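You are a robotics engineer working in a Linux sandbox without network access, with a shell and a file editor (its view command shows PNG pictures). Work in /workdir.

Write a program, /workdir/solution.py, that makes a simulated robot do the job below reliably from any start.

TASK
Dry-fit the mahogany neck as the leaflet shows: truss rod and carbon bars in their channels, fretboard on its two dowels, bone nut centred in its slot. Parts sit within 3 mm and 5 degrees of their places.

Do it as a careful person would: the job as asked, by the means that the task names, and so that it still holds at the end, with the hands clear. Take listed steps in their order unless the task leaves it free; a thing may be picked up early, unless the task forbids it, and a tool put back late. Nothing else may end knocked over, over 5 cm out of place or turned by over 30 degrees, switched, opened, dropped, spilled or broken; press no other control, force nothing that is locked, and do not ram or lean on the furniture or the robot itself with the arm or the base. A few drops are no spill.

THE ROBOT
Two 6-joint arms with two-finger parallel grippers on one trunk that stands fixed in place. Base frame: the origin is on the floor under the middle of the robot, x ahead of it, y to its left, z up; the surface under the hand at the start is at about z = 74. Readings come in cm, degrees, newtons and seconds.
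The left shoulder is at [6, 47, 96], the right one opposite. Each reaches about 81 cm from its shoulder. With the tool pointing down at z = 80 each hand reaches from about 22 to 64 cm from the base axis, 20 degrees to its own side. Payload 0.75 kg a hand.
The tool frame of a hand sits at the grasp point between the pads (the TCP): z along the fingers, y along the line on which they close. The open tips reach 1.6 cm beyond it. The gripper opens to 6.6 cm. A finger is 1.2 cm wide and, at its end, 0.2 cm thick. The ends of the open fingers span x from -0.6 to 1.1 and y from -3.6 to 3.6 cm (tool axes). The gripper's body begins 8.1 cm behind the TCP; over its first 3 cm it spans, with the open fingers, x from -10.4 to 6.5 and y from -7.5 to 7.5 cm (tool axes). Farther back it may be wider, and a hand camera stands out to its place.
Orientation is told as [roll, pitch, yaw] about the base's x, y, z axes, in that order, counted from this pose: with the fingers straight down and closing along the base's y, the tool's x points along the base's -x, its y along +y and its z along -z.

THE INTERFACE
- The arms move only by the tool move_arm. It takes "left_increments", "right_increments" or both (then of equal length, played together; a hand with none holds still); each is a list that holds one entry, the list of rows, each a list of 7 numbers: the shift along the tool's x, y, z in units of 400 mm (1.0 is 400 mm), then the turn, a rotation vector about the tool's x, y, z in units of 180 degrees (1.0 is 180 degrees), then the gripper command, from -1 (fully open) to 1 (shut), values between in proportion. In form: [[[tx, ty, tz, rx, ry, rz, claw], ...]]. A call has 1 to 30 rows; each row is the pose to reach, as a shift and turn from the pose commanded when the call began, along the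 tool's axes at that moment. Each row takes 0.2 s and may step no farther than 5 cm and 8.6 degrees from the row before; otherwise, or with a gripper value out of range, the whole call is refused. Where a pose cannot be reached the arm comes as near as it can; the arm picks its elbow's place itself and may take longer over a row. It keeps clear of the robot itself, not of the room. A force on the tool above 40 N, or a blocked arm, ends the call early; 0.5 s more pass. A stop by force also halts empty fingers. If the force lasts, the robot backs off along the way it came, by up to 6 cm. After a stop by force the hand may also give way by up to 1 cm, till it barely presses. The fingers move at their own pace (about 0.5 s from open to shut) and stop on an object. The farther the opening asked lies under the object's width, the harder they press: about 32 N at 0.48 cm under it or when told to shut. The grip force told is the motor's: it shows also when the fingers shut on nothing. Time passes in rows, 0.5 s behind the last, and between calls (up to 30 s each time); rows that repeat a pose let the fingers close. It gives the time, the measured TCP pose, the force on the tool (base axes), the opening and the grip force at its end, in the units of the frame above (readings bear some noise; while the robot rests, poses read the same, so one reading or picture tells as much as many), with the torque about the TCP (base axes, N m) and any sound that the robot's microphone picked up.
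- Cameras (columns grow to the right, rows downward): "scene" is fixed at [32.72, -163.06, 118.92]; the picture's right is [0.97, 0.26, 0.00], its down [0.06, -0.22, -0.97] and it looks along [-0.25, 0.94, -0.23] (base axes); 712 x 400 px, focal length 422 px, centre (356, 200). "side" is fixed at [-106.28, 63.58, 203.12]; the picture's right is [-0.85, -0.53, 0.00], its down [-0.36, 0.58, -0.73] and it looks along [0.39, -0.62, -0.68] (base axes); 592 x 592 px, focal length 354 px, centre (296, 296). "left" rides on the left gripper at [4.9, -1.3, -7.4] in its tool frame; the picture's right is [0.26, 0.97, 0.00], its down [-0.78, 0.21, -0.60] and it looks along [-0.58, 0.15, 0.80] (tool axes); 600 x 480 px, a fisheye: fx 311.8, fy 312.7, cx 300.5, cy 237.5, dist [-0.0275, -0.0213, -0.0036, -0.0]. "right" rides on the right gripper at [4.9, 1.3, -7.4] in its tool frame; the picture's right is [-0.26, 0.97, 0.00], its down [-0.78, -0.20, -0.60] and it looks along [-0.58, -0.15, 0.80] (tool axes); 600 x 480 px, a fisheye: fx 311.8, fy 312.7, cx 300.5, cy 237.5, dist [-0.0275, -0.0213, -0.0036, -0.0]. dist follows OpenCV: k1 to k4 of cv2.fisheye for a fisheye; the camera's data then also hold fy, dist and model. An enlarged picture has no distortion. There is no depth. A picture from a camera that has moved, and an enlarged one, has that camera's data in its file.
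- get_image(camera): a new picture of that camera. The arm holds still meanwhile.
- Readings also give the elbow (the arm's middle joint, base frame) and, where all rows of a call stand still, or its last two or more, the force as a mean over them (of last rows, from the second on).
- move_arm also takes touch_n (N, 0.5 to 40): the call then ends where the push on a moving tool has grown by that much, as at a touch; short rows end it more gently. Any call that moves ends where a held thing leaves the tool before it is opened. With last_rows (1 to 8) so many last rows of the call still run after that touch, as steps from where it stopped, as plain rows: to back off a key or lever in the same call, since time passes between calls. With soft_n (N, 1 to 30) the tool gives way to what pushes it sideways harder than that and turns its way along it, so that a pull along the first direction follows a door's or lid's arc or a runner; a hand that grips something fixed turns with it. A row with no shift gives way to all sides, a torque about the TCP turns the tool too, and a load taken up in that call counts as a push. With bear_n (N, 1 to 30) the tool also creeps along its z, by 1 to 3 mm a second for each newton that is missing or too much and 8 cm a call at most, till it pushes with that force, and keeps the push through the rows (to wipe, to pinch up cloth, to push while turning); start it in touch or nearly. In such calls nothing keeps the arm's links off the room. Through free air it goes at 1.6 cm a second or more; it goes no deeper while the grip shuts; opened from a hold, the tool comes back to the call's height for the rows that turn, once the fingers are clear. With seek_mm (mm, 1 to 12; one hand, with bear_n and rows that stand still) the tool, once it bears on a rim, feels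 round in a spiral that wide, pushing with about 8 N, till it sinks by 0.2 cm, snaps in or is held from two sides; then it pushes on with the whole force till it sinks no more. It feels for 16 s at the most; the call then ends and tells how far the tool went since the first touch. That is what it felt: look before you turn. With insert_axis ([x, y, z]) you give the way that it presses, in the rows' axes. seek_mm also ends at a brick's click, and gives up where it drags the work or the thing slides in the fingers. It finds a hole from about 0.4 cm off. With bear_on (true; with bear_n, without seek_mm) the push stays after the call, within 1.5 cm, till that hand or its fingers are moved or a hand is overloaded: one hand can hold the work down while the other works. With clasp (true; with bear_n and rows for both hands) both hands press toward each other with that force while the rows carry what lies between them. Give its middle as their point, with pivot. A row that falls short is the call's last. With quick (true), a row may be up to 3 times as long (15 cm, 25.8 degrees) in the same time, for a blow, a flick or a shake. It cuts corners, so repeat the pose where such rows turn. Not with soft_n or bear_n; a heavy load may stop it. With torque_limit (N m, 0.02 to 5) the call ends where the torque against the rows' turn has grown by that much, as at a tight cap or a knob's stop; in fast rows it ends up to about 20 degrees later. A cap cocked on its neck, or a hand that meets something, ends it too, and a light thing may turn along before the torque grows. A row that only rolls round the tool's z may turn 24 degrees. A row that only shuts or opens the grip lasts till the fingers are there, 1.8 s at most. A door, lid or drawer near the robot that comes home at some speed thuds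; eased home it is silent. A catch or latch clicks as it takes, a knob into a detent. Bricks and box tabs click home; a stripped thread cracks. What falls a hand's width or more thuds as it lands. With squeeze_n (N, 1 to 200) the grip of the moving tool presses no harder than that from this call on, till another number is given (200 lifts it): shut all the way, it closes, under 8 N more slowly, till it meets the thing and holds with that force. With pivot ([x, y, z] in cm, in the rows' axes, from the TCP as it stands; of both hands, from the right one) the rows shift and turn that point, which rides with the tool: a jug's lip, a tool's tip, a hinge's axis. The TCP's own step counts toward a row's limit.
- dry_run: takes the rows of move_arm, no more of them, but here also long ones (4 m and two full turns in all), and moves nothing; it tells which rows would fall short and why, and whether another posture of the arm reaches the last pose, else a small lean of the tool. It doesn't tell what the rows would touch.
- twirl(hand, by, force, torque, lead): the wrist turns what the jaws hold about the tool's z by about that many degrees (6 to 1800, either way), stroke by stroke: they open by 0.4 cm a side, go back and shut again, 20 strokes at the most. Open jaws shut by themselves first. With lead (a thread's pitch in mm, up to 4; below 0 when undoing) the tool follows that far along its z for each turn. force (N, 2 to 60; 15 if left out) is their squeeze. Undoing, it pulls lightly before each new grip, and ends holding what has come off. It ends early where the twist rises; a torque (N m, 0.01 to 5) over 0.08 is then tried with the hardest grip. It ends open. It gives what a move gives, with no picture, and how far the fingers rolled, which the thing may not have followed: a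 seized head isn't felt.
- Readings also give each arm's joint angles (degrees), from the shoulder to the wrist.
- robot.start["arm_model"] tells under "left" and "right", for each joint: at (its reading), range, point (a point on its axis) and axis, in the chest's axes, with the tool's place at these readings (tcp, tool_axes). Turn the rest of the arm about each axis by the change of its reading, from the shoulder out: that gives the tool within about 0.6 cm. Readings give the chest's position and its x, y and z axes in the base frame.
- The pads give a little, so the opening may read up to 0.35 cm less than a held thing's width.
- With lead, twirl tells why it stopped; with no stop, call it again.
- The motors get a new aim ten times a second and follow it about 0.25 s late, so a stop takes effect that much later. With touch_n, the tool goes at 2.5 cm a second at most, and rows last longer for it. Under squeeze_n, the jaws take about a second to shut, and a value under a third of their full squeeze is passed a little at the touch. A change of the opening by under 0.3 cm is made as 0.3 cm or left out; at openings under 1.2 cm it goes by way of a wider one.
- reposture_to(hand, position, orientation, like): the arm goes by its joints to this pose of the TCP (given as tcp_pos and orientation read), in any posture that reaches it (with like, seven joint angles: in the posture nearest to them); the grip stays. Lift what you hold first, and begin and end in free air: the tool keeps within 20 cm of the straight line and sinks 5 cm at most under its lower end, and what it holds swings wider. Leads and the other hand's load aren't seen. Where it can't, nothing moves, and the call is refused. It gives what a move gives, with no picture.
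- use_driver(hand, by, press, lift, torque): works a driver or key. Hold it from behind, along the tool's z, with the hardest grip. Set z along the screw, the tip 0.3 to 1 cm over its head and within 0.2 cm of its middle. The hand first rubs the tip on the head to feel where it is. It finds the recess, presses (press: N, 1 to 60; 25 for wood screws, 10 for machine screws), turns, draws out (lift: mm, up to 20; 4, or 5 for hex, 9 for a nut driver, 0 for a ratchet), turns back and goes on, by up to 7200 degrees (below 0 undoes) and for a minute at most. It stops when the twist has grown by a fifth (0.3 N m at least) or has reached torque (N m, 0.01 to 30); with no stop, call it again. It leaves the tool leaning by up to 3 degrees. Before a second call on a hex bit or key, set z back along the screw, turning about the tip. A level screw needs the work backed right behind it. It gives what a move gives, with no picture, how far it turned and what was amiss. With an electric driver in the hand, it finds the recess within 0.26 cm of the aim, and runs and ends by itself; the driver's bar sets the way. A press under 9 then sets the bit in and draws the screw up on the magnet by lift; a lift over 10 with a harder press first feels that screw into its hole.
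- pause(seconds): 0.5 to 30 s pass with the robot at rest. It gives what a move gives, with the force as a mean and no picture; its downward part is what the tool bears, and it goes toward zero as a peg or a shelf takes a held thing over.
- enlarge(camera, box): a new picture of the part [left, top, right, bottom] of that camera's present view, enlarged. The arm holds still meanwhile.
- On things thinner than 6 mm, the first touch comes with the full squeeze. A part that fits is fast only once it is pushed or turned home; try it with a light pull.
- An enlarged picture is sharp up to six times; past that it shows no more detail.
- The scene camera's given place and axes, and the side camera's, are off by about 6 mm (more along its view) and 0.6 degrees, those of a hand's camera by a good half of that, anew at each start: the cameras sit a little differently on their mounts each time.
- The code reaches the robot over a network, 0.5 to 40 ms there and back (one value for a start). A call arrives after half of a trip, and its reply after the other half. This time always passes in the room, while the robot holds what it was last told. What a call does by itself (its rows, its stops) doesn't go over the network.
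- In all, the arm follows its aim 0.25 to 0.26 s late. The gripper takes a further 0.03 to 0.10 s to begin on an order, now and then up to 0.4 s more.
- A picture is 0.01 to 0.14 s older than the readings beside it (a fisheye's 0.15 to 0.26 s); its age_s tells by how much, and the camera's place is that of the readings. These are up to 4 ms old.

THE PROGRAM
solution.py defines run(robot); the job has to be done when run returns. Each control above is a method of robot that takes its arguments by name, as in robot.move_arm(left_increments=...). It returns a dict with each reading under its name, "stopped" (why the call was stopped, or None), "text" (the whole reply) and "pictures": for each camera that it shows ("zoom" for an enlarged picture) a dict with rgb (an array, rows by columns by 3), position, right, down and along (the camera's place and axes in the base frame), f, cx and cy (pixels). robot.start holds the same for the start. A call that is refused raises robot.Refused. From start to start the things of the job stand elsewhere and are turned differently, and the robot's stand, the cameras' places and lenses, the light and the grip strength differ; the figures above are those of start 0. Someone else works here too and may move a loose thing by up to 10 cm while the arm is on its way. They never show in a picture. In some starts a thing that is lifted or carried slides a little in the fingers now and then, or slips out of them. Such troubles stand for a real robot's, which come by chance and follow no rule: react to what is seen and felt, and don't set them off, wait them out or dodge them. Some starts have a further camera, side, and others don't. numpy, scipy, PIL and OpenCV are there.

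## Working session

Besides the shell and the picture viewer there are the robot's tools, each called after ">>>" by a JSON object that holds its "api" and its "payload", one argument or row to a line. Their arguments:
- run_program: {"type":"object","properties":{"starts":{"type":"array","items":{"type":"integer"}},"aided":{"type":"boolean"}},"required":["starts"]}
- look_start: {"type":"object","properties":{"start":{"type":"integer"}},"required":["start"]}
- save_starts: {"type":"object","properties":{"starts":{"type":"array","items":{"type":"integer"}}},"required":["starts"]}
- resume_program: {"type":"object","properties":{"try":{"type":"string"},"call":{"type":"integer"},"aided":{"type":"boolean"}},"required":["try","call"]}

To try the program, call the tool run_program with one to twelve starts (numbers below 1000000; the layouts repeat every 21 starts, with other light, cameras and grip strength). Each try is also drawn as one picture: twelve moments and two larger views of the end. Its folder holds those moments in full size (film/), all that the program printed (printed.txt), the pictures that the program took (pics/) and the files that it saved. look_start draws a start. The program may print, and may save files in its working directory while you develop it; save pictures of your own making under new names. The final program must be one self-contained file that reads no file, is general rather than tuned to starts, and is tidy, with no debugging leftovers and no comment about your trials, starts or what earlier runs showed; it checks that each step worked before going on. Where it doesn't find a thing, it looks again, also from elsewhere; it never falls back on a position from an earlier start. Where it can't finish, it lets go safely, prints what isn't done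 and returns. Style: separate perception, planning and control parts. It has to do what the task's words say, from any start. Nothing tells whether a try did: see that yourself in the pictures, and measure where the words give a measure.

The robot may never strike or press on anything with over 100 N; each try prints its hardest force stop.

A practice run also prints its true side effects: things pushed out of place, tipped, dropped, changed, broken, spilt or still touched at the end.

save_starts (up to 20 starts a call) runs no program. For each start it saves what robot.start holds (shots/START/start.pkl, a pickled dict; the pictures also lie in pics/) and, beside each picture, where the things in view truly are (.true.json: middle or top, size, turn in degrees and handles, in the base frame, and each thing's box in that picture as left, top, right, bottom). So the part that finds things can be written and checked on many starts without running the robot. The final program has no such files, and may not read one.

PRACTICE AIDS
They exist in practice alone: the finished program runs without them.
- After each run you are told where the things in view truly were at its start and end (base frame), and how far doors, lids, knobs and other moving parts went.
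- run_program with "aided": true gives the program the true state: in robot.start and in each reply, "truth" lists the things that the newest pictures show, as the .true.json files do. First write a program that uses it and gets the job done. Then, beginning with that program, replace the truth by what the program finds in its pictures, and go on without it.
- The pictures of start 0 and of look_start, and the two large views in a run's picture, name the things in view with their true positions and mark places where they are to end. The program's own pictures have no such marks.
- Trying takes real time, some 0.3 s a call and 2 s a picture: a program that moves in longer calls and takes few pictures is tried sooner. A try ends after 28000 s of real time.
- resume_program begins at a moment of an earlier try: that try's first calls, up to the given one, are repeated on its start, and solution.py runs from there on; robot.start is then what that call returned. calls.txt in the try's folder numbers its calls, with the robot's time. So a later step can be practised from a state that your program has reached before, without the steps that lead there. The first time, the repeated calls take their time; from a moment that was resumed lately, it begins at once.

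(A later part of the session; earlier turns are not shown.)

```bash
cd /workdir && cat src/70_workshop*.py
```

```text
# ======================================================================================================
# The workshop: both hands, what is known of the bench, and how that knowledge is got
# ======================================================================================================
class Workshop:
    """The two hands and what is known of the things on the bench."""
    SURVEY = (((0, 24), (0, 0)), ((-17, 27), (-11, 6)), ((-16, 8), (-12, -4)), ((-13, 18), (10, 0)),
              ((-10, -4), (0, -3)), ((9, 4), (-2, -4)), ((10, 26), (0, 8)), ((10, 16), (-14, 0)))

    def __init__(self, robot):
        self.hands = [Hand(robot, "right"), Hand(robot, "left")]
        self.hands[0].partner, self.hands[1].partner = self.hands[::-1]
        self.parts = [Part(kind) for kind in KINDS for _ in kind.goals]
        self.leaflet = leaflet_solid(np.array([(15, -35, 0), (15, 35, 0)]))
        self.stands = {}
        self.surveys = 0

    def solids(self, *without):
        """All known bodies on the bench, but for the given parts, stands or the neck."""
        things = [(shape, place) for shape, place in ((NECK, pose()), *self.stands.items()) if shape not in without]
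        things += [(part.shape, part.place) for part in self.parts if part.place is not None and part not in without]
        deck = DECK.at(self.hands[0].calibration.mounting())
        return [self.leaflet, deck, *HARDWARE_TRAY, *(solid for shape, place in things for solid in shape.solids_at(place))]

    def screens(self, kind, part=None):
        """All that may hide a part. A long one that lies flush in its channel still shows its upper edges."""
        return self.solids(NECK, part) + [solid.grown(-0.13 * kind.long) for solid in NECK.solids]

    def park(self, hand):
        """Takes an empty hand up and back to its own side."""
        home, route = home_posture(hand), None
        if hand.calibration.tools and norm(hand.q - home) > 5 * DEG:
            hand.rise(max(0.1, 9 - origin(hand.tool)[2]))
            route = plan_route(hand, hand.calibration.tool(home), self.solids(), hand.partner)
        hand.follow(joint_steps(hand.q, home) if route is None else route)
        if hand.stopped:
            hand.start_afresh(home)
        hand.grip(FULL_OPENING)

    def go(self, hand, *goals):
        """Moves a hand to the first of the tool poses that it can get to; if need be, free hands make way first."""
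        for idle in (None, *(free for free in (hand.partner, hand) if not free.busy)):
            if idle:
                self.park(idle)
            routes = (plan_route(hand, goal, self.solids(hand.held), hand.partner) for goal in goals)
            route = next((route for route in routes if route is not None), None)
            if route is not None:
                return hand.follow(route)
        self.note("noway", hand, goals)
        raise Trouble(f"there is no way for the {hand.side} hand")

    def look(self, hand, spots=()):
        """Takes a wide picture and enlargements of (spot, radius), and finds the hand's true pose from the neck.

        The last fit leaves out the jig's cross edges, since the neck has some play along it.
        """
        other = hand.partner
        arm = gripper_solids(other.tool, other.opening)
        wide = hand.picture()
        wide.screens = arm
        views = [wide] + [hand.zoom(wide, np.array(spot, float), radius) for spot, radius in spots
                          if wide.shows(spot + np.array([0 * Z, X, -X, Y, -Y]) * radius / 3, 25).sum() > 1]
        for view in views:
            view.screens = [solid.grown(0.06) for solid in self.solids(NECK)] + arm
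            view.fingers += [finger.at(inverse(view.place) @ other.tool) for finger in finger_solids(other.opening)]
        tool, doubt = hand.calibration.tool(wide.q), hand.calibration.doubt(wide.q)
        error = np.sqrt(np.trace(doubt[:3, :3]) + np.trace(doubt[3:, 3:]) * wide.eye[2] ** 2)
        fit = fit_shape(views, NECK, pose(), 4 * doubt, narrowing(0.3), origin(tool))
        if error > 0.45 or fit.quality < 0.6:
            guess = search_neck(wide, pose(), 2 + min(2 * error, 4), np.arange(-4, 4.1, 1), (-3, 0, 3), 0.15)
            second = fit_shape(views, NECK, guess, 4 * doubt + np.diag(spread(0.5, 1) ** 2), narrowing(0.5), origin(tool))
            fit = max(fit, second, key=lambda fit: fit.quality)
        self.note("look", hand, views, fit, error)
        correction = pose()
        if fit.quality > 0.55 and fit.count > 120:
            fit = fit_shape(views, BARE_NECK, fit.place, spread(0.15, 0.3), narrowing(0.15), origin(tool))
            correction, doubt = inverse(fit.place), np.linalg.inv(fit.information / 12 + np.linalg.inv(doubt))
            hand.calibration.learn(wide.q, correction @ tool, np.linalg.inv(fit.information + np.diag(spread(3, 6) ** -2)))
        for view in views:
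            view.place, view.doubt, view.screens = correction @ view.place, repivoted(doubt, -origin(tool)), arm
        return views

    def note(self, *what):
        pass

    def calibrate_camera(self, hand):
        """Finds the camera's true place on the hand from the fingertips in its picture."""
        wide = hand.picture()
        tips = [hand.zoom(wide, point(hand.tool, (0.3, y, 1.0)), 1.7) for y in (-3.3, 3.3)]
        for view in tips:
            view.place, view.fingers = pose(), []
        shape = Shape([], fingertip_edges(hand.opening), fuzz=0.001)
        for shift in sorted(itertools.product(signed(1), signed(1), signed(0.7, 1.4, 2.1)), key=norm):
            guess = shifted(inverse(hand.told_mount), np.multiply(shift, (0.45, 0.45, 1)))
            fit = fit_shape(tips, shape, guess, spread((0.4, 0.4, 0.8), 0.4), narrowing(0.6), 0 * Z)
            if fit.support > 0.85:
                hand.mount = inverse(fit.place)
                self.note("mount", twist_between(hand.told_mount, hand.mount, origin(hand.mount)), shift, fit.support)
                return True
        return False

    def sight_neck(self, hand, guesses, shift, closely):
        """Starts the hand's calibration afresh from a search for the neck; returns the fit."""
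        wide, fits = hand.picture(), []
        fitted = [solid.grown(0.1) for part in self.parts if part.goal is not None for solid in part.shape.solids_at(part.goal)]
        shape = Shape(NECK.solids + fitted, NECK.edges, fuzz=NECK.fuzz)
        for guess in guesses:
            guess = search_neck(wide, guess, shift, np.arange(-15, 15.1, 1.5), (-3, 0, 3), 0.3)
            guess = search_neck(wide, guess, 3, np.arange(-2, 2.1, 0.5), (-2, -1, 0, 1, 2), 0.15)
            fits.append(fit_shape([wide], shape, guess, spread(1.5, 3), narrowing(0.6), wide.eye))
            if fits[-1].quality > 0.75:
                break
        fit = max(fits, key=lambda fit: fit.support + fit.quality)
        if closely:
            spots = [point(fit.place, (0, y, NECK_TOP)) for y in ((13, 26) if self.end_of(hand) > 0 else (-29, -22))]
            views = [wide] + [hand.zoom(wide, spot, 7) for spot in spots]
            fit = fit_shape(views, shape, fit.place, spread(1.5, 3), narrowing(0.6), wide.eye)
        self.note("first", hand, [wide], fit)
        if fit.support > 0.55 and fit.count > 100:
            neck = inverse(hand.calibration.mounting()) @ fit.place
            seen = inverse(fit.place) @ hand.calibration.tool(wide.q)
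            level = pose((*origin(neck)[:2], 74), turn(np.arctan2(neck[1, 0], neck[0, 0]), Z))
            hand.calibration = Calibration(hand.linkage, inverse(level))
            hand.calibration.learn(wide.q, seen, np.diag(spread(0.2, 0.4) ** 2))
        return fit

    def find_neck(self, hand):
        """Ties the hand's camera to its fingertips, and the arm to the neck."""
        side = np.sign(hand.linkage.shoulder[1])
        for x, y, lean in ((40, 16, 14), (44, 24, 20), (36, 8, 6), (40, 32, 12), (46, 12, 22), (30, 20, 0)):
            hand.calibration = Calibration(hand.linkage, pose())
            tool = pose((x, side * y - 8, 98), turn(np.pi - lean * DEG, Y))
            hand.follow(joint_steps(hand.q, hand.linkage.inverse(tool)))
            hand.rest()
            if not self.calibrate_camera(hand):
                continue
            self.sight_neck(hand, [pose((53, -10, 74), turn(heading, Z)) for heading in (0, np.pi)], 24, False)
            if not hand.calibration.tools:
                continue
            self.view_from(hand, self.landmark(hand), 28 * Z)
            fit = self.sight_neck(hand, [pose()], 12, True)
            if fit.quality > 0.65 and fit.cross_count > 25:
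                return
        hand.calibration = Calibration(hand.linkage, pose())
        raise Trouble("the neck was not found")

    def knows_neck(self, hand):
        """Tells whether the neck is where the hand's calibration has it."""
        if not hand.calibration.tools:
            return False
        spot = self.landmark(hand)
        self.view_from(hand, spot, 28 * Z)
        wide = hand.picture()
        wide.screens = [solid.grown(0.06) for solid in self.solids(NECK)]
        fits = (fit_shape([wide], shape, pose(), spread(0.4, 0.6), narrowing(0.5), wide.eye) for shape in (NECK, NECK_SURROUND))
        return any(fit.quality > 0.6 and norm(point(fit.place, spot) - spot) < 0.4 for fit in fits)

    def landmark(self, hand):
        return np.array([-2, 21 * self.end_of(hand) - 3, NECK_TOP])

    def end_of(self, hand):
        """+1 for the hand at the neck's head, -1 for the one at its heel."""
        return np.sign(hand.linkage.shoulder[1] * hand.calibration.base[1, 1])

    def nearer_hand(self, spot):
        return min(self.hands, key=lambda hand: norm(point(hand.calibration.mounting(), hand.linkage.shoulder) - spot))

    def view_from(self, hand, spot, offset):
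        """Brings the hand's camera near to a place beside a spot, and turns it to the spot."""
        other = hand.partner
        options = viewpoints(hand, spot, self.solids(), other, [other.q])
        options.sort(key=lambda option: option[2] + norm(option[0] - spot - offset) / 3)
        hand.grip(FULL_OPENING)
        self.go(hand, *(tool for _, tool, _ in options[:5]))
        hand.rest()

    def survey(self):
        """Pictures of the whole bench, each place from several sides, and from other sides at each call."""
        views, swing = [], turn(self.surveys * 100 * DEG, Z)
        self.surveys += 1
        for hand in self.hands:
            self.park(hand.partner)
            if not self.knows_neck(hand):
                self.find_neck(hand)
            mirror = (1, self.end_of(hand), 1)
            for place, offset in self.SURVEY:
                spot = np.array([*place, 0.0]) * mirror
                self.view_from(hand, spot, swing @ (*offset, 27) * mirror)
                views += self.look(hand, [(spot + 6 * Y, 11), (spot - 6 * Y, 11)])
        return views

    def take_stock(self):
        """Finds the stands and every part that is not seated."""
        views = self.survey()
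        loose = [part for part in self.parts if part.goal is None]
        for view in views:
            view.screens = NECK.solids[:3]
        chart = Chart(views)
        self.leaflet = chart.leaflet() or self.leaflet
        chart.erase(self.leaflet)
        for shape, yaws in ((BLOCK, np.arange(0, 90, 3)), (ROD_REST, np.arange(-90, 90, 2))):
            for score, place in chart.search(shape, yaws, [0], 4, [])[:1]:
                lift = place[2, 3] + shape.corners[:, 2].min()
                if score > 0.55 and lift < 0.35:
                    place = shifted(place, -lift * Z)
                    self.stands[shape] = fit_shape(near_views(views, shape, place), shape, place,
                                                   spread((0.5, 0.5, 0.01), (0.01, 0.01, 3)), narrowing(0.6)).place
        for part in (part for part in loose if part.place is not None):
            part.earlier, part.place = part.place, None
        for kind in (BOARD_KIND, ROD_KIND, BAR_KIND, NUT_KIND, DOWEL_KIND):
            if kind is NUT_KIND:
                sticks = [carry(part.place, np.outer((-0.5, 0.5), part.shape.size * Y)) for part in self.parts
                          if part.kind in (ROD_KIND, BAR_KIND) and part.place is not None]
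                for view in views:
                    view.screens = NECK.solids[:3]
                chart = Chart(views, sticks)
                chart.erase(self.leaflet)
            for part in (part for part in loose if part.kind is kind):
                part.place = self.identify(kind, chart, views, part.earlier)
                self.note("found", part)
                if kind is BOARD_KIND and BOARD_REST not in self.stands and part.place is not None:
                    self.stands[BOARD_REST] = pose(origin(part.place) * (1, 1, 0), levelled(part.place))

    def identify(self, kind, chart, views, earlier):
        """The pose of one more part of a kind, or None. A long one does not come to lie the other way round."""
        for view in views:
            view.screens = self.screens(kind)
        for goal in kind.goals if kind is BAR_KIND else ():
            if clearance(origin(goal), self.solids(NECK)) > 0.1 and lies_flush(views, goal, 0.6):
                return goal
        solids = self.solids() + [underpinned(part.shape.solids_at(part.place)[0]) for part in self.parts
                                  if kind is DOWEL_KIND and part.kind is BOARD_KIND and part.place is not None]
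        yaws = kind.yaws
        if earlier is not None and kind in (ROD_KIND, BOARD_KIND):
            yaws = yaws[turn(yaws * DEG, Z) @ Y @ earlier[:3, 1] > 0]
        found = chart.search(kind.shape, yaws, kind.tilts, 20 if kind.long else 40, solids)
        guesses = [place for score, place in found[:4 if kind.long else 10] if score > 0.15]
        guesses += [place @ pose(slide * Y) for place in guesses[:kind.long] for slide in (-1.2, -0.6, 0.6, 1.2)]
        if earlier is not None:
            guesses += [earlier, *(goal for goal in kind.goals if norm(origin(goal) - origin(earlier)) < 2.5)]
        candidates = []
        for guess in guesses:
            fit = fit_shape(near_views(views, kind.shape, guess), kind.shape, guess, kind.doubt, narrowing(0.4))
            others = self.solids(NECK)
            if clearance(origin(fit.place), others) > 0.1 and clearance(carry(fit.place, kind.shape.wires), others) > -0.38:
                candidates.append((fit.quality * min(1, fit.count / 30) + chart.score(kind.shape, fit.place), fit))
        for merit, fit in sorted(candidates, key=lambda entry: -entry[0])[:3]:
            self.note("candidate", kind, merit, fit)
            if not kind.long and merit > 0.5:
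                fit = self.inspect(kind, fit.place)
            if fit.quality > 0.6 and merit > (0.9 if kind.long else 0.5):
                return fit.place
        return None

    def inspect(self, kind, place):
        """Fits a small part to close pictures from two sides."""
        hand = self.nearer_hand(origin(place))
        self.park(hand.partner)
        views = []
        for offset in ((-14, 0, 20), (0, 16 * self.end_of(hand), 19)):
            self.view_from(hand, origin(place), np.array(offset))
            views += self.look(hand, [(origin(place), 4)])
        for view in views:
            view.screens = self.solids()
        fit = fit_shape(views, kind.shape, place, 2 * kind.doubt, narrowing(0.7))
        self.note("inspect", hand, views, fit, kind)
        return fit if fit.count > 30 else Fit(place, fit.information)

    def side_views(self, part, place):
        """Low views across both ends of a long part."""
        views = []
        for hand in self.hands:
            hand.busy = False
        for spot in carry(place, np.outer((-0.35, 0.35), part.shape.size * Y)):
            hand = self.nearer_hand(spot)
            way = (point(hand.calibration.mounting(), hand.linkage.shoulder) - spot) * X
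            self.view_from(hand, spot, 18 * unit(way) + 12 * Z)
            views += self.look(hand, [(spot, 5)])
        for view in views:
            view.screens = view.screens + self.screens(part.kind, part)
        self.note("side", views, place)
        return views

    def pictures_of(self, worker, part, marks, slack, to_grip):
        """Fresh views of a part, the other hand's from two sides and the worker's own.

        For a part that is to be gripped, they are placed by the worker's hand rather than by the neck.
        """
        kind, observer, looks = part.kind, worker.partner, []
        spots = [(spot, 3.5) for spot in carry(part.place, marks[:2 if kind.long else 1])]
        observer.grip(FULL_OPENING)
        for tools in best_viewpoints(observer, worker, kind.shape, part.place, marks, slack, self.solids(part)):
            with suppress(Trouble):
                self.go(observer, *tools)
                observer.rest()
                looks += [(worker.q, view) for view in self.look(observer, spots)]
        views = self.look(worker, spots + [(point(worker.tool, TIP), 3.5)] * kind.long)
        for then, view in looks:
            if worker.held is part:
                view.place = worker.tool @ inverse(worker.calibration.tool(then)) @ view.place
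            view.doubt = view.doubt + to_grip * views[0].doubt
        for view in views if to_grip else ():
            view.place, view.doubt = worker.calibration.tool(view.q) @ worker.mount, np.zeros((6, 6))
        views += [view for _, view in looks]
        for view in views:
            view.screens = view.screens + self.screens(kind, part)
        return views

    def measure(self, worker, part, marks, slack, doubt, pivot, others=(), to_grip=False):
        """Fits a part to fresh pictures: where it is thought to be, at the other poses, and where it may have slid to."""
        kind, held = part.kind, worker.held is part
        views = self.pictures_of(worker, part, marks, slack, to_grip)
        if held:
            part.place = worker.tool @ part.hold
        fit = max((fit_shape(views, kind.shape, place, doubt, narrowing(0.5), pivot) for place in (part.place, *others)),
                  key=lambda fit: fit.merit * fit.quality)
        needed = fit.merit + 0.25 * abs(fit.merit) + 5
        for twist in kind.slips if held and fit.quality < 0.7 else ():
            slid = fit_shape(views, kind.shape, worker.tool @ twisted(part.hold, twist, TIP), doubt, narrowing(0.5), pivot)
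            if slid.merit > max(needed, fit.merit):
                fit = slid
            if fit.quality > 0.85:
                break
        self.note("measure", worker, views, fit, part)
        if fit.quality < 0.5 or fit.count < 15:
            raise Trouble(f"the {kind.name} is not where it should be")
        part.place = fit.place
        if held:
            part.hold = inverse(worker.tool) @ part.place
```

```bash
cd /workdir && cat src/50_planning*.py
```

```text
# ======================================================================================================
# Planning: postures, clearances, routes, viewpoints and grasps
# ======================================================================================================
FINGER_POINTS = np.vstack([FINGER[0].wires(0.3), FINGER[1].wires(1.2)])
PALM_POINTS = np.vstack([solid.wires(2.0) for solid in (*PALM, LENS_HOUSING)])


def strain(q):
    """How awkward postures are: about 0 if easy, infinite if out of range or near a singularity."""
    q = q / DEG
    margins = np.stack([100 - abs(q[..., 0]), 68.2 - q[..., 1], q[..., 1] + 40, q[..., 2] - 24, 155 - q[..., 2],
                        120 - abs(q[..., 3]), q[..., 4] - 16, 118 - q[..., 4], 165 - abs(q[..., 5])], axis=-1)
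    return np.where(margins.min(axis=-1) > 0, np.exp(-np.maximum(margins, 0) / 6).sum(axis=-1), np.inf)


def gripper_solids(tool, opening):
    return [solid.at(tool) for solid in (*finger_solids(opening), *PALM, LENS_HOUSING)]


def finger_points(opening):
    return np.vstack([carry(place, FINGER_POINTS) for place in finger_places(opening)])


def arm_balls(linkage, q):
    """Balls that enclose an arm: centres in the base frame, and radii."""
    tool, joints, _ = linkage.chain(q)
    links = [joints[..., a, :] * (1 - t) + joints[..., a + 1, :] * t for a in (1, 2) for t in (0.25, 0.5, 0.75, 1)]
    hand = carry(tool, [(0, 0, -15), (0, 4.5, -9.5), (0, -4.5, -9.5), (-7.5, 0, -12), (4, 0, -9), (0, 0, -3)])
    return np.concatenate([np.stack(links, axis=-2), hand], axis=-2), np.r_[[4.5] * 8, 5, 4.5, 4.5, 4, 3.5, 5.5]


def arm_gap(hand, q, other, other_q):
    (mine, radii), (theirs, _) = arm_balls(hand.linkage, q), arm_balls(other.linkage, other_q)
    return (norm(mine[..., None, :] - theirs) - radii[:, None] - radii).min(axis=(-1, -2))


def home_posture(hand):
    return hand.linkage.inverse(pose((26, 0.85 * hand.linkage.shoulder[1], 100), turn(np.pi, Y)))


def joint_steps(start, end):
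    count = int(np.ceil(np.max(abs(end - start) / (np.array([3, 3, 4, 6, 6, 7]) * DEG)))) + 1
    return np.linspace(start, end, count + 1)[1:]


def plan_route(hand, goal, solids, other):
    """Joint readings that lead up, across and down to a tool pose, as low as is safe; None if there are none."""
    start, joints = hand.tool, hand.calibration.joints
    body = np.vstack([finger_points(hand.opening)[::3], PALM_POINTS])
    if hand.held:
        wires = carry(hand.held.hold, hand.held.shape.wires[::3])
        body = np.vstack([body, wires, wires - hand.held.overhang * start[2, :3]])
    slight = norm(twist_between(start, goal, origin(start))[3:]) < 50 * DEG
    for height in (0, 5.5, 7, 9, 12, 16):
        top, over = (shifted(end, Z * max(0, height - carry(end, body)[:, 2].min())) for end in (start, goal))
        if slight:
            across = joints(between(top, over, 3, 6 * DEG))
        else:
            across = joint_steps(joints(top), joints(over))
        if not np.isfinite(strain(across)).all():
            across = joint_steps(joints(top), joints(over))
        if clearance(carry(hand.calibration.tool(across), body), [BENCH, *solids]) < 1.8:
            continue
        path = np.vstack([joints(between(start, top, 1.2, DEG)), across, joints(between(over, goal, 1.2, DEG))])
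        gaps = arm_gap(hand, path, other, other.q)
        if np.isfinite(strain(path[len(path) // 2:])).all() and gaps.min() > min(3.0, gaps[0] - 0.5):
            return path
    return None


def sight_information(camera, shape, place, screens):
    """What a sharp picture of this camera would tell about a shape's pose, leaving aside its apparent size."""
    eye, edges = origin(camera), placed(shape.edges[shape.edges["spacing"] > 0.03 * min(shape.size.max(), 20)], place)
    facing = dot(edges["faces"], (edges["point"] - eye)[:, None]) < 0
    edges = edges[(facing[:, 0] != facing[:, 1]) & (unit(edges["point"] - eye) @ camera[:3, 2] > 0.75)]
    for solid in screens:
        edges = edges[~solid.hides(eye, edges["point"], -0.05)]
    sight = edges["point"] - eye
    across = np.cross(unit(sight), edges["tangent"])
    slopes = np.column_stack([across, np.cross(edges["point"] - origin(place), across), np.sign(dot(across, edges["inward"]))])
    slopes /= np.hypot(0.08, 0.004 * norm(sight))[:, None]
    full = slopes.T @ slopes
    return full[:6, :6] - np.outer(full[6, :6], full[6, :6]) / (full[6, 6] + shape.fuzz ** -2)


def viewpoints(hand, spot, solids, other, other_postures):
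    """Safe tool poses that show a spot clear of the fingers: (eye, tool pose, effort) for each eye."""
    sights = np.array([turn(around * DEG, Z) @ turn(-up * DEG, Y) @ X
                       for up in (28, 40, 54, 70, 84) for around in range(0, 360, 24 if up < 60 else 60)])
    eyes = np.vstack([spot + distance * sights for distance in (20, 27, 36, 47)])
    ahead = unit(spot - eyes)
    level = unit(np.cross(ahead, Z))
    upright = np.stack([np.cross(level, ahead), level, ahead], axis=-1)
    rotations = upright[:, None] @ turn(np.arange(8) * np.pi / 4, Z) @ turn(14 * DEG, Y)
    tools = pose(eyes[:, None] - rotations @ origin(hand.mount), rotations)
    q = hand.calibration.joints(tools, rounds=0)
    effort = 2 * strain(q) + 0.15 * norm(q - hand.q) + 0.3 * abs(q[..., 3])
    landmarks = carry(inverse(tools), [(0, y, NECK_TOP) for y in (-31, -26, -18, -8, 2, 10, 15, 22, 29)])
    shown = unit(landmarks - origin(hand.mount)) @ hand.mount[:3, 2] > 0.72
    for finger in finger_solids(FULL_OPENING):
        shown &= ~finger.hides(origin(hand.mount), landmarks, 0.2)
    effort += 0.25 * (~shown).sum(axis=-1)
    for other_q in other_postures:
        effort[arm_gap(hand, q, other, other_q) < 6] = np.inf
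    body, found = np.vstack([finger_points(FULL_OPENING)[::12], PALM_POINTS[::3]]), []
    for eye, choices, efforts in zip(eyes, tools, effort):
        tool = choices[efforts.argmin()]
        points = carry(tool, body)
        if efforts.min() < 5 and points[:, 2].min() > 9 and clearance(points, solids) > 2.9:
            found.append((eye, tool, efforts.min()))
    return found


def best_viewpoints(observer, worker, shape, place, marks, slack, solids):
    """Two rankings of tool poses, whose best together best make up for what the worker's camera cannot tell.

    The observer turns to the first of the marks, and all of them are to be found within their slack.
    """
    marks = carry(place, marks)
    screens = [solid for solid in solids if solid.distance(marks).min() < 10] + gripper_solids(worker.tool, worker.opening)
    known = 0.5 * sight_information(worker.tool @ worker.mount, shape, place, screens) + np.diag(spread(0.3, 4) ** -2)
    options = viewpoints(observer, marks[0], solids, worker, [worker.q])
    if not options:
        return []
    eyes, tools, efforts = map(np.array, zip(*options))
    gains = np.array([sight_information(tool @ observer.mount, shape, place, screens) for tool in tools])
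    slopes = point_slopes(marks - origin(place)) / np.ravel(slack)[:, None]
    errors = np.einsum("ij,abji->ab", slopes.T @ slopes, np.linalg.inv(known + gains + gains[:, None]))
    efforts += norm(eyes - marks[0]) / 15
    costs = 4 * np.log(errors) + efforts + efforts[:, None] + 1.5 * dot(*np.broadcast_arrays(
        unit(eyes - marks[0]), unit(eyes - marks[0])[:, None])) ** 2
    pair = sorted(np.unravel_index(costs.argmin(), costs.shape), key=lambda i: -norm(origin(tools[i] - observer.tool)))
    return [tools[np.argsort(costs[partner])[:5]] for partner in pair]


def open_width(width):
    return min(FULL_OPENING, width + 1.0)


def roomy_width(tool, width, solids):
    """An opening that keeps the fingers as far from a part as from what is around it."""
    wider = (min(FULL_OPENING, width + 2 * gap) for gap in (1.4, 1.1, 0.8))
    return next((opening for opening in wider if clearance(carry(tool, finger_points(opening)), solids) > (opening - width) / 3),
                open_width(width))


def way_out(tool):
    """The steepest way up along which the pads keep their distance from what lies between them."""
    return unit(Z - tool[2, 1] * tool[:3, 1])


def finger_room(tool, width, solids):
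    """The fingers' least distance from the solids between gripping and letting go."""
    return clearance(carry(tool, np.vstack([finger_points(width), finger_points(open_width(width))])), [BENCH, *solids])


def crowding(tool, width, solids, least):
    """A cost for gripping or letting go at a pose; infinite if the hand has no room there."""
    room, above = finger_room(tool, width, solids), shifted(tool, 2.4 * way_out(tool))
    if room < least or finger_room(above, width, solids) < 0.7 or clearance(carry(tool, PALM_POINTS), [BENCH, *solids]) < 1:
        return np.inf
    return 0.1 / (max(room, 0) + 0.1)


@dataclass
class Transfer:
    """A way to bring a part elsewhere: the hand, the grasp, and the part's equivalent poses that go with it."""
    cost: float = np.inf
    hand: object = None
    grasp: np.ndarray = None
    start: np.ndarray = None
    goal: np.ndarray = None


def plan_transfer(hands, kind, start, goal, solids, seat, limit=25.0):
    """The cheapest grasp that both takes a part from its start and sinks it far enough into its goal."""
    best, raised = Transfer(limit), max(seat - (0.1 if kind.long else 0.18), 0.05) * Z
    grasps = kind.grasps if seat else np.concatenate([kind.grasps, *kind.rough_grasps])
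    for hand in hands:
        ends = []
        for place, lift in ((start, 0 * Z), (goal, raised)):
            places = place @ kind.symmetries
            tools = shifted(places @ grasps["tool"][:, None], lift)
            costs = np.full(tools.shape[:2], np.inf)
            steep = tools[..., 2, 2] < -0.52
            costs[steep] = strain(hand.calibration.joints(tools[steep], rounds=1)) + (1 + tools[steep][:, 2, 2])
            ends.append((places, tools, costs))
        bounds = grasps["cost"] + ends[0][2].min(axis=1) + ends[1][2].min(axis=1)
        for index in np.argsort(bounds)[:250]:
            if bounds[index] >= best.cost:
                break
            grasp, chosen = grasps[index], []
            total = grasp["cost"]
            for (places, tools, costs), least in zip(ends, (0.06, 0.02)):
                cheapest = np.inf, None
                for variant in np.argsort(costs[index]):
                    if total + costs[index, variant] < best.cost and costs[index, variant] < cheapest[0]:
                        cost = costs[index, variant] + crowding(tools[index, variant], grasp["width"], solids, least)
                        cheapest = min(cheapest, (cost, places[variant]), key=lambda entry: entry[0])
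                total += cheapest[0]
                chosen.append(cheapest[1])
            if total < best.cost:
                best = Transfer(total, hand, grasp, *chosen)
    return best if best.hand else Transfer()


def release_height(tool, width, solids, most):
    """How far above its pose at the goal the tool has to stop, so that the fingers touch nothing."""
    heights = np.arange(0, most + 0.3, 0.03)
    return next((height for height in heights if finger_room(shifted(tool, height * Z), width, solids) > 0.03), np.inf)


def fingertip_poses(spots, headings):
    """Tool poses with the tips' lower corner at one of the spots, and the pads closing along x turned by a heading."""
    leans = np.array([turn(heading * DEG, Z) @ POINTING_DOWN @ turn(pitch * DEG, Y)
                      for heading in headings for pitch in signed(15, 22, 30, 40, 48, 54)])
    corners = TIP - np.outer(np.sign(np.round(leans[:, 2, 0], 3)), X) * np.ptp(TIP_X) / 2
    return np.concatenate([pose(spot - dot(leans, corners[:, None]), leans) for spot in spots])


def plan_touch(hands, tools, opening, solids, room=-1.0, onward=0 * Z):
    """The hand and the one of the tool poses that suit each other best, with room to go onward by a shift."""
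    costs = np.array([strain(hand.calibration.joints(tools, rounds=1)) for hand in hands]) + 8 * (1 + tools[:, 2, 2])
    for hand, index in zip(*np.unravel_index(np.argsort(costs, axis=None)[:np.isfinite(costs).sum()], costs.shape)):
        ends = shifted(tools[index], np.outer((0, 1), onward))
        fingers, palms = carry(ends, finger_points(opening)), carry(ends, PALM_POINTS).reshape(-1, 3)
        if min(clearance(fingers[0], solids), clearance(fingers[1], NECK.solids)) > room:
            if clearance(palms, [BENCH, *solids]) > 1:
                return hands[hand], tools[index]
    raise Trouble("no hand can reach there")


def free_travel(tool, opening, way, solids):
    """How far the fingers can go along a way before they meet one of the solids."""
    fingers = carry(tool, finger_points(opening))
    return next((step for step in np.arange(0, 2, 0.05) if clearance(fingers + step * way, solids) < 0), 0.0)


class Swing:
    """Turns about the far cross bar of the fretboard's rest, which take the near one toward a shoulder."""
    OPENING = 3.0

    def __init__(self, rest, shoulder):
        self.way, self.along = (axis * np.sign(axis @ (shoulder - origin(rest))) for axis in rest[:3, :2].T)
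        self.pivot, self.end = (origin(rest) + side * BOARD_SPAN * self.along for side in (-1, 1))

    def __call__(self, place, distance):
        return twisted(place, np.r_[0 * Z, np.cross(self.along, self.way) * distance / (2 * BOARD_SPAN)], self.pivot)

    def room(self, points, most, solids):
        """How far the near cross bar can go before one of the points comes close to a solid."""
        clear = (clearance(carry(self(pose(), distance), points), solids) > 0.2 for distance in np.arange(0.1, most, 0.1))
        return 0.1 * len(list(itertools.takewhile(bool, clear)))

    def plan_pull(self, hands, solids, distance):
        """The hand, and its pose before the end of the near cross bar, for a pull by a distance."""
        heading = np.arctan2(self.along[1], self.along[0]) / DEG
        tools = fingertip_poses([self.end + (BOARD_REST.size[0] / 2 + 0.8) * self.way + 0.45 * Z], (heading, heading + 180))
        return plan_touch(hands, tools, self.OPENING, solids, 0.15, (distance - 0.6) * self.way)

    def longest_pull(self, hands, solids, most):
        """How far a hand has room to pull."""
        for distance in np.arange(most, 0.5, -0.3):
            with suppress(Trouble):
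                self.plan_pull(hands, solids, distance)
                return distance
        return 0.0


def fetching_cost(hands, kind, start, solids):
    """How hard it is to bring a part to its goal, at once or by way of a relay."""
    goal = kind.goals[0]
    direct = plan_transfer(hands, kind, start, goal, solids, kind.seat, kind.ease).cost
    return min(direct, plan_transfer(hands, kind, start, shifted(goal, 6 * Z), solids, 0).cost + 1)


def resting_places(part, rod_rest, solids, attitude=UPRIGHT):
    """Free places near the robot where a part can be put down, the likeliest first."""
    shape, places = part.shape, []
    height = -(shape.corners @ attitude[2]).min()
    if not part.kind.long:
        spots = sorted(itertools.product(range(-20, -7, 3), range(-28, 29, 4)), key=lambda spot: abs(spot[1] - 12))
        places = [pose((*spot, height), turn(yaw * DEG, Z) @ attitude) for spot in spots for yaw in (90, 45, 135, 0)]
    elif rod_rest is not None:
        rotation = UPRIGHT if rod_rest[1, 1] > 0 else HALF_TURN
        places = [rod_rest @ pose((x, y, ROD_REST.size[2] + height), rotation) for y in signed(4) for x in signed(2.5, 1.3)]
    points, least = np.vstack([shape.wires * (share, 1, 1) for share in (0.2, 0.6, 1)]), 0.1 if part.kind.long else 2.5
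    free = (place for place in places if clearance(carry(shifted(place, 0.15 * Z), points), solids) > least)
    return list(itertools.islice(free, 40))


def flush_hold(hold, shape):
    """A part's pose in the tool frame once the pads have tipped it flush with them."""
    normal, foot = hold[:3, abs(hold[1, :3]).argmax()], point(hold, -Z * shape.size[2] / 2)
    return twisted(hold, np.r_[0 * Z, np.cross(normal, Y) * np.sign(normal[1])], foot)


def canted(hand, place, foot):
    """A pose for the held part, rolled about its foot no more than the arm needs."""
    part = hand.held
    cants = np.array(part.kind.cants) * DEG
    places = twisted(place, np.outer(cants, np.r_[0 * Z, place[:3, 1]]), foot)
    return places[(strain(hand.calibration.joints(places @ inverse(part.hold))) + (cants / 0.14) ** 2).argmin()]


def entry_pose(hand, goal, marks, onward):
    """Where the held part is offered to its goal."""
    kind, lead = hand.held.kind, point(goal, marks[0])
    shift, lean = kind.seat * Z - kind.backoff * onward, np.cross(Z, unit(lead - point(goal, marks[1]))) * kind.lean * DEG
    return canted(hand, twisted(goal, np.r_[shift, lean], lead), lead + shift)


def easiest_pose(hand, place, solids):
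    """Of the held part's equivalent poses at a place, the one that suits the hand best; None if none does."""
    part = hand.held
    places = place @ part.kind.symmetries
    tools = places @ inverse(part.hold)
    costs = strain(hand.calibration.joints(tools)) + [crowding(tool, part.width, solids, -0.3) for tool in tools]
    return places[costs.argmin()] if np.isfinite(costs.min()) else None


def wiggle(across, depth, radius=0.3):
    """Shifts that rock a part down in a way that dies out: to and fro across a groove, or else in circles."""
    shares = np.arange(1, 25) / 24
    sway = (turn(6 * np.pi * shares, Z) @ X) * (across if any(across) else 1)
    return radius * sway * np.minimum(1, np.minimum(6 * shares, 3 * (1 - shares)))[:, None] - np.outer(shares, depth * Z)


def feeling(across, attempt):
    """Where to offer a long part beside its seat, and the shifts that then take it in: down, with a wiggle or with a rub."""
    down = np.outer(np.arange(1, 5) * 0.1, -Z)
    if not any(across):
        return 0 * Z, np.vstack([down[:3], down[2] + wiggle(across, 0.35, 0.3 + 0.06 * (attempt % 3))])
    if attempt % 3 == 0:
        return 0 * Z, np.outer(np.arange(1, 8) * 0.1, -Z)
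    across, shares = np.array(across, float), np.arange(1, 13) / 12
    over = down[-1] + np.outer(shares, 0.8 * across - 0.3 * Z)
    return -0.15 * across, np.vstack([down, over, over[-1] - np.outer(shares[2::3], 0.55 * across + 0.1 * Z)])


def scatter(across, attempt):
    """Where to offer a small part beside its seat: at first right on it, then a little off in ever new directions."""
    return 0.07 * min(1, attempt / 2) * (turn(2.4 * attempt, Z) @ Y) * (across if any(across) else 1)
```

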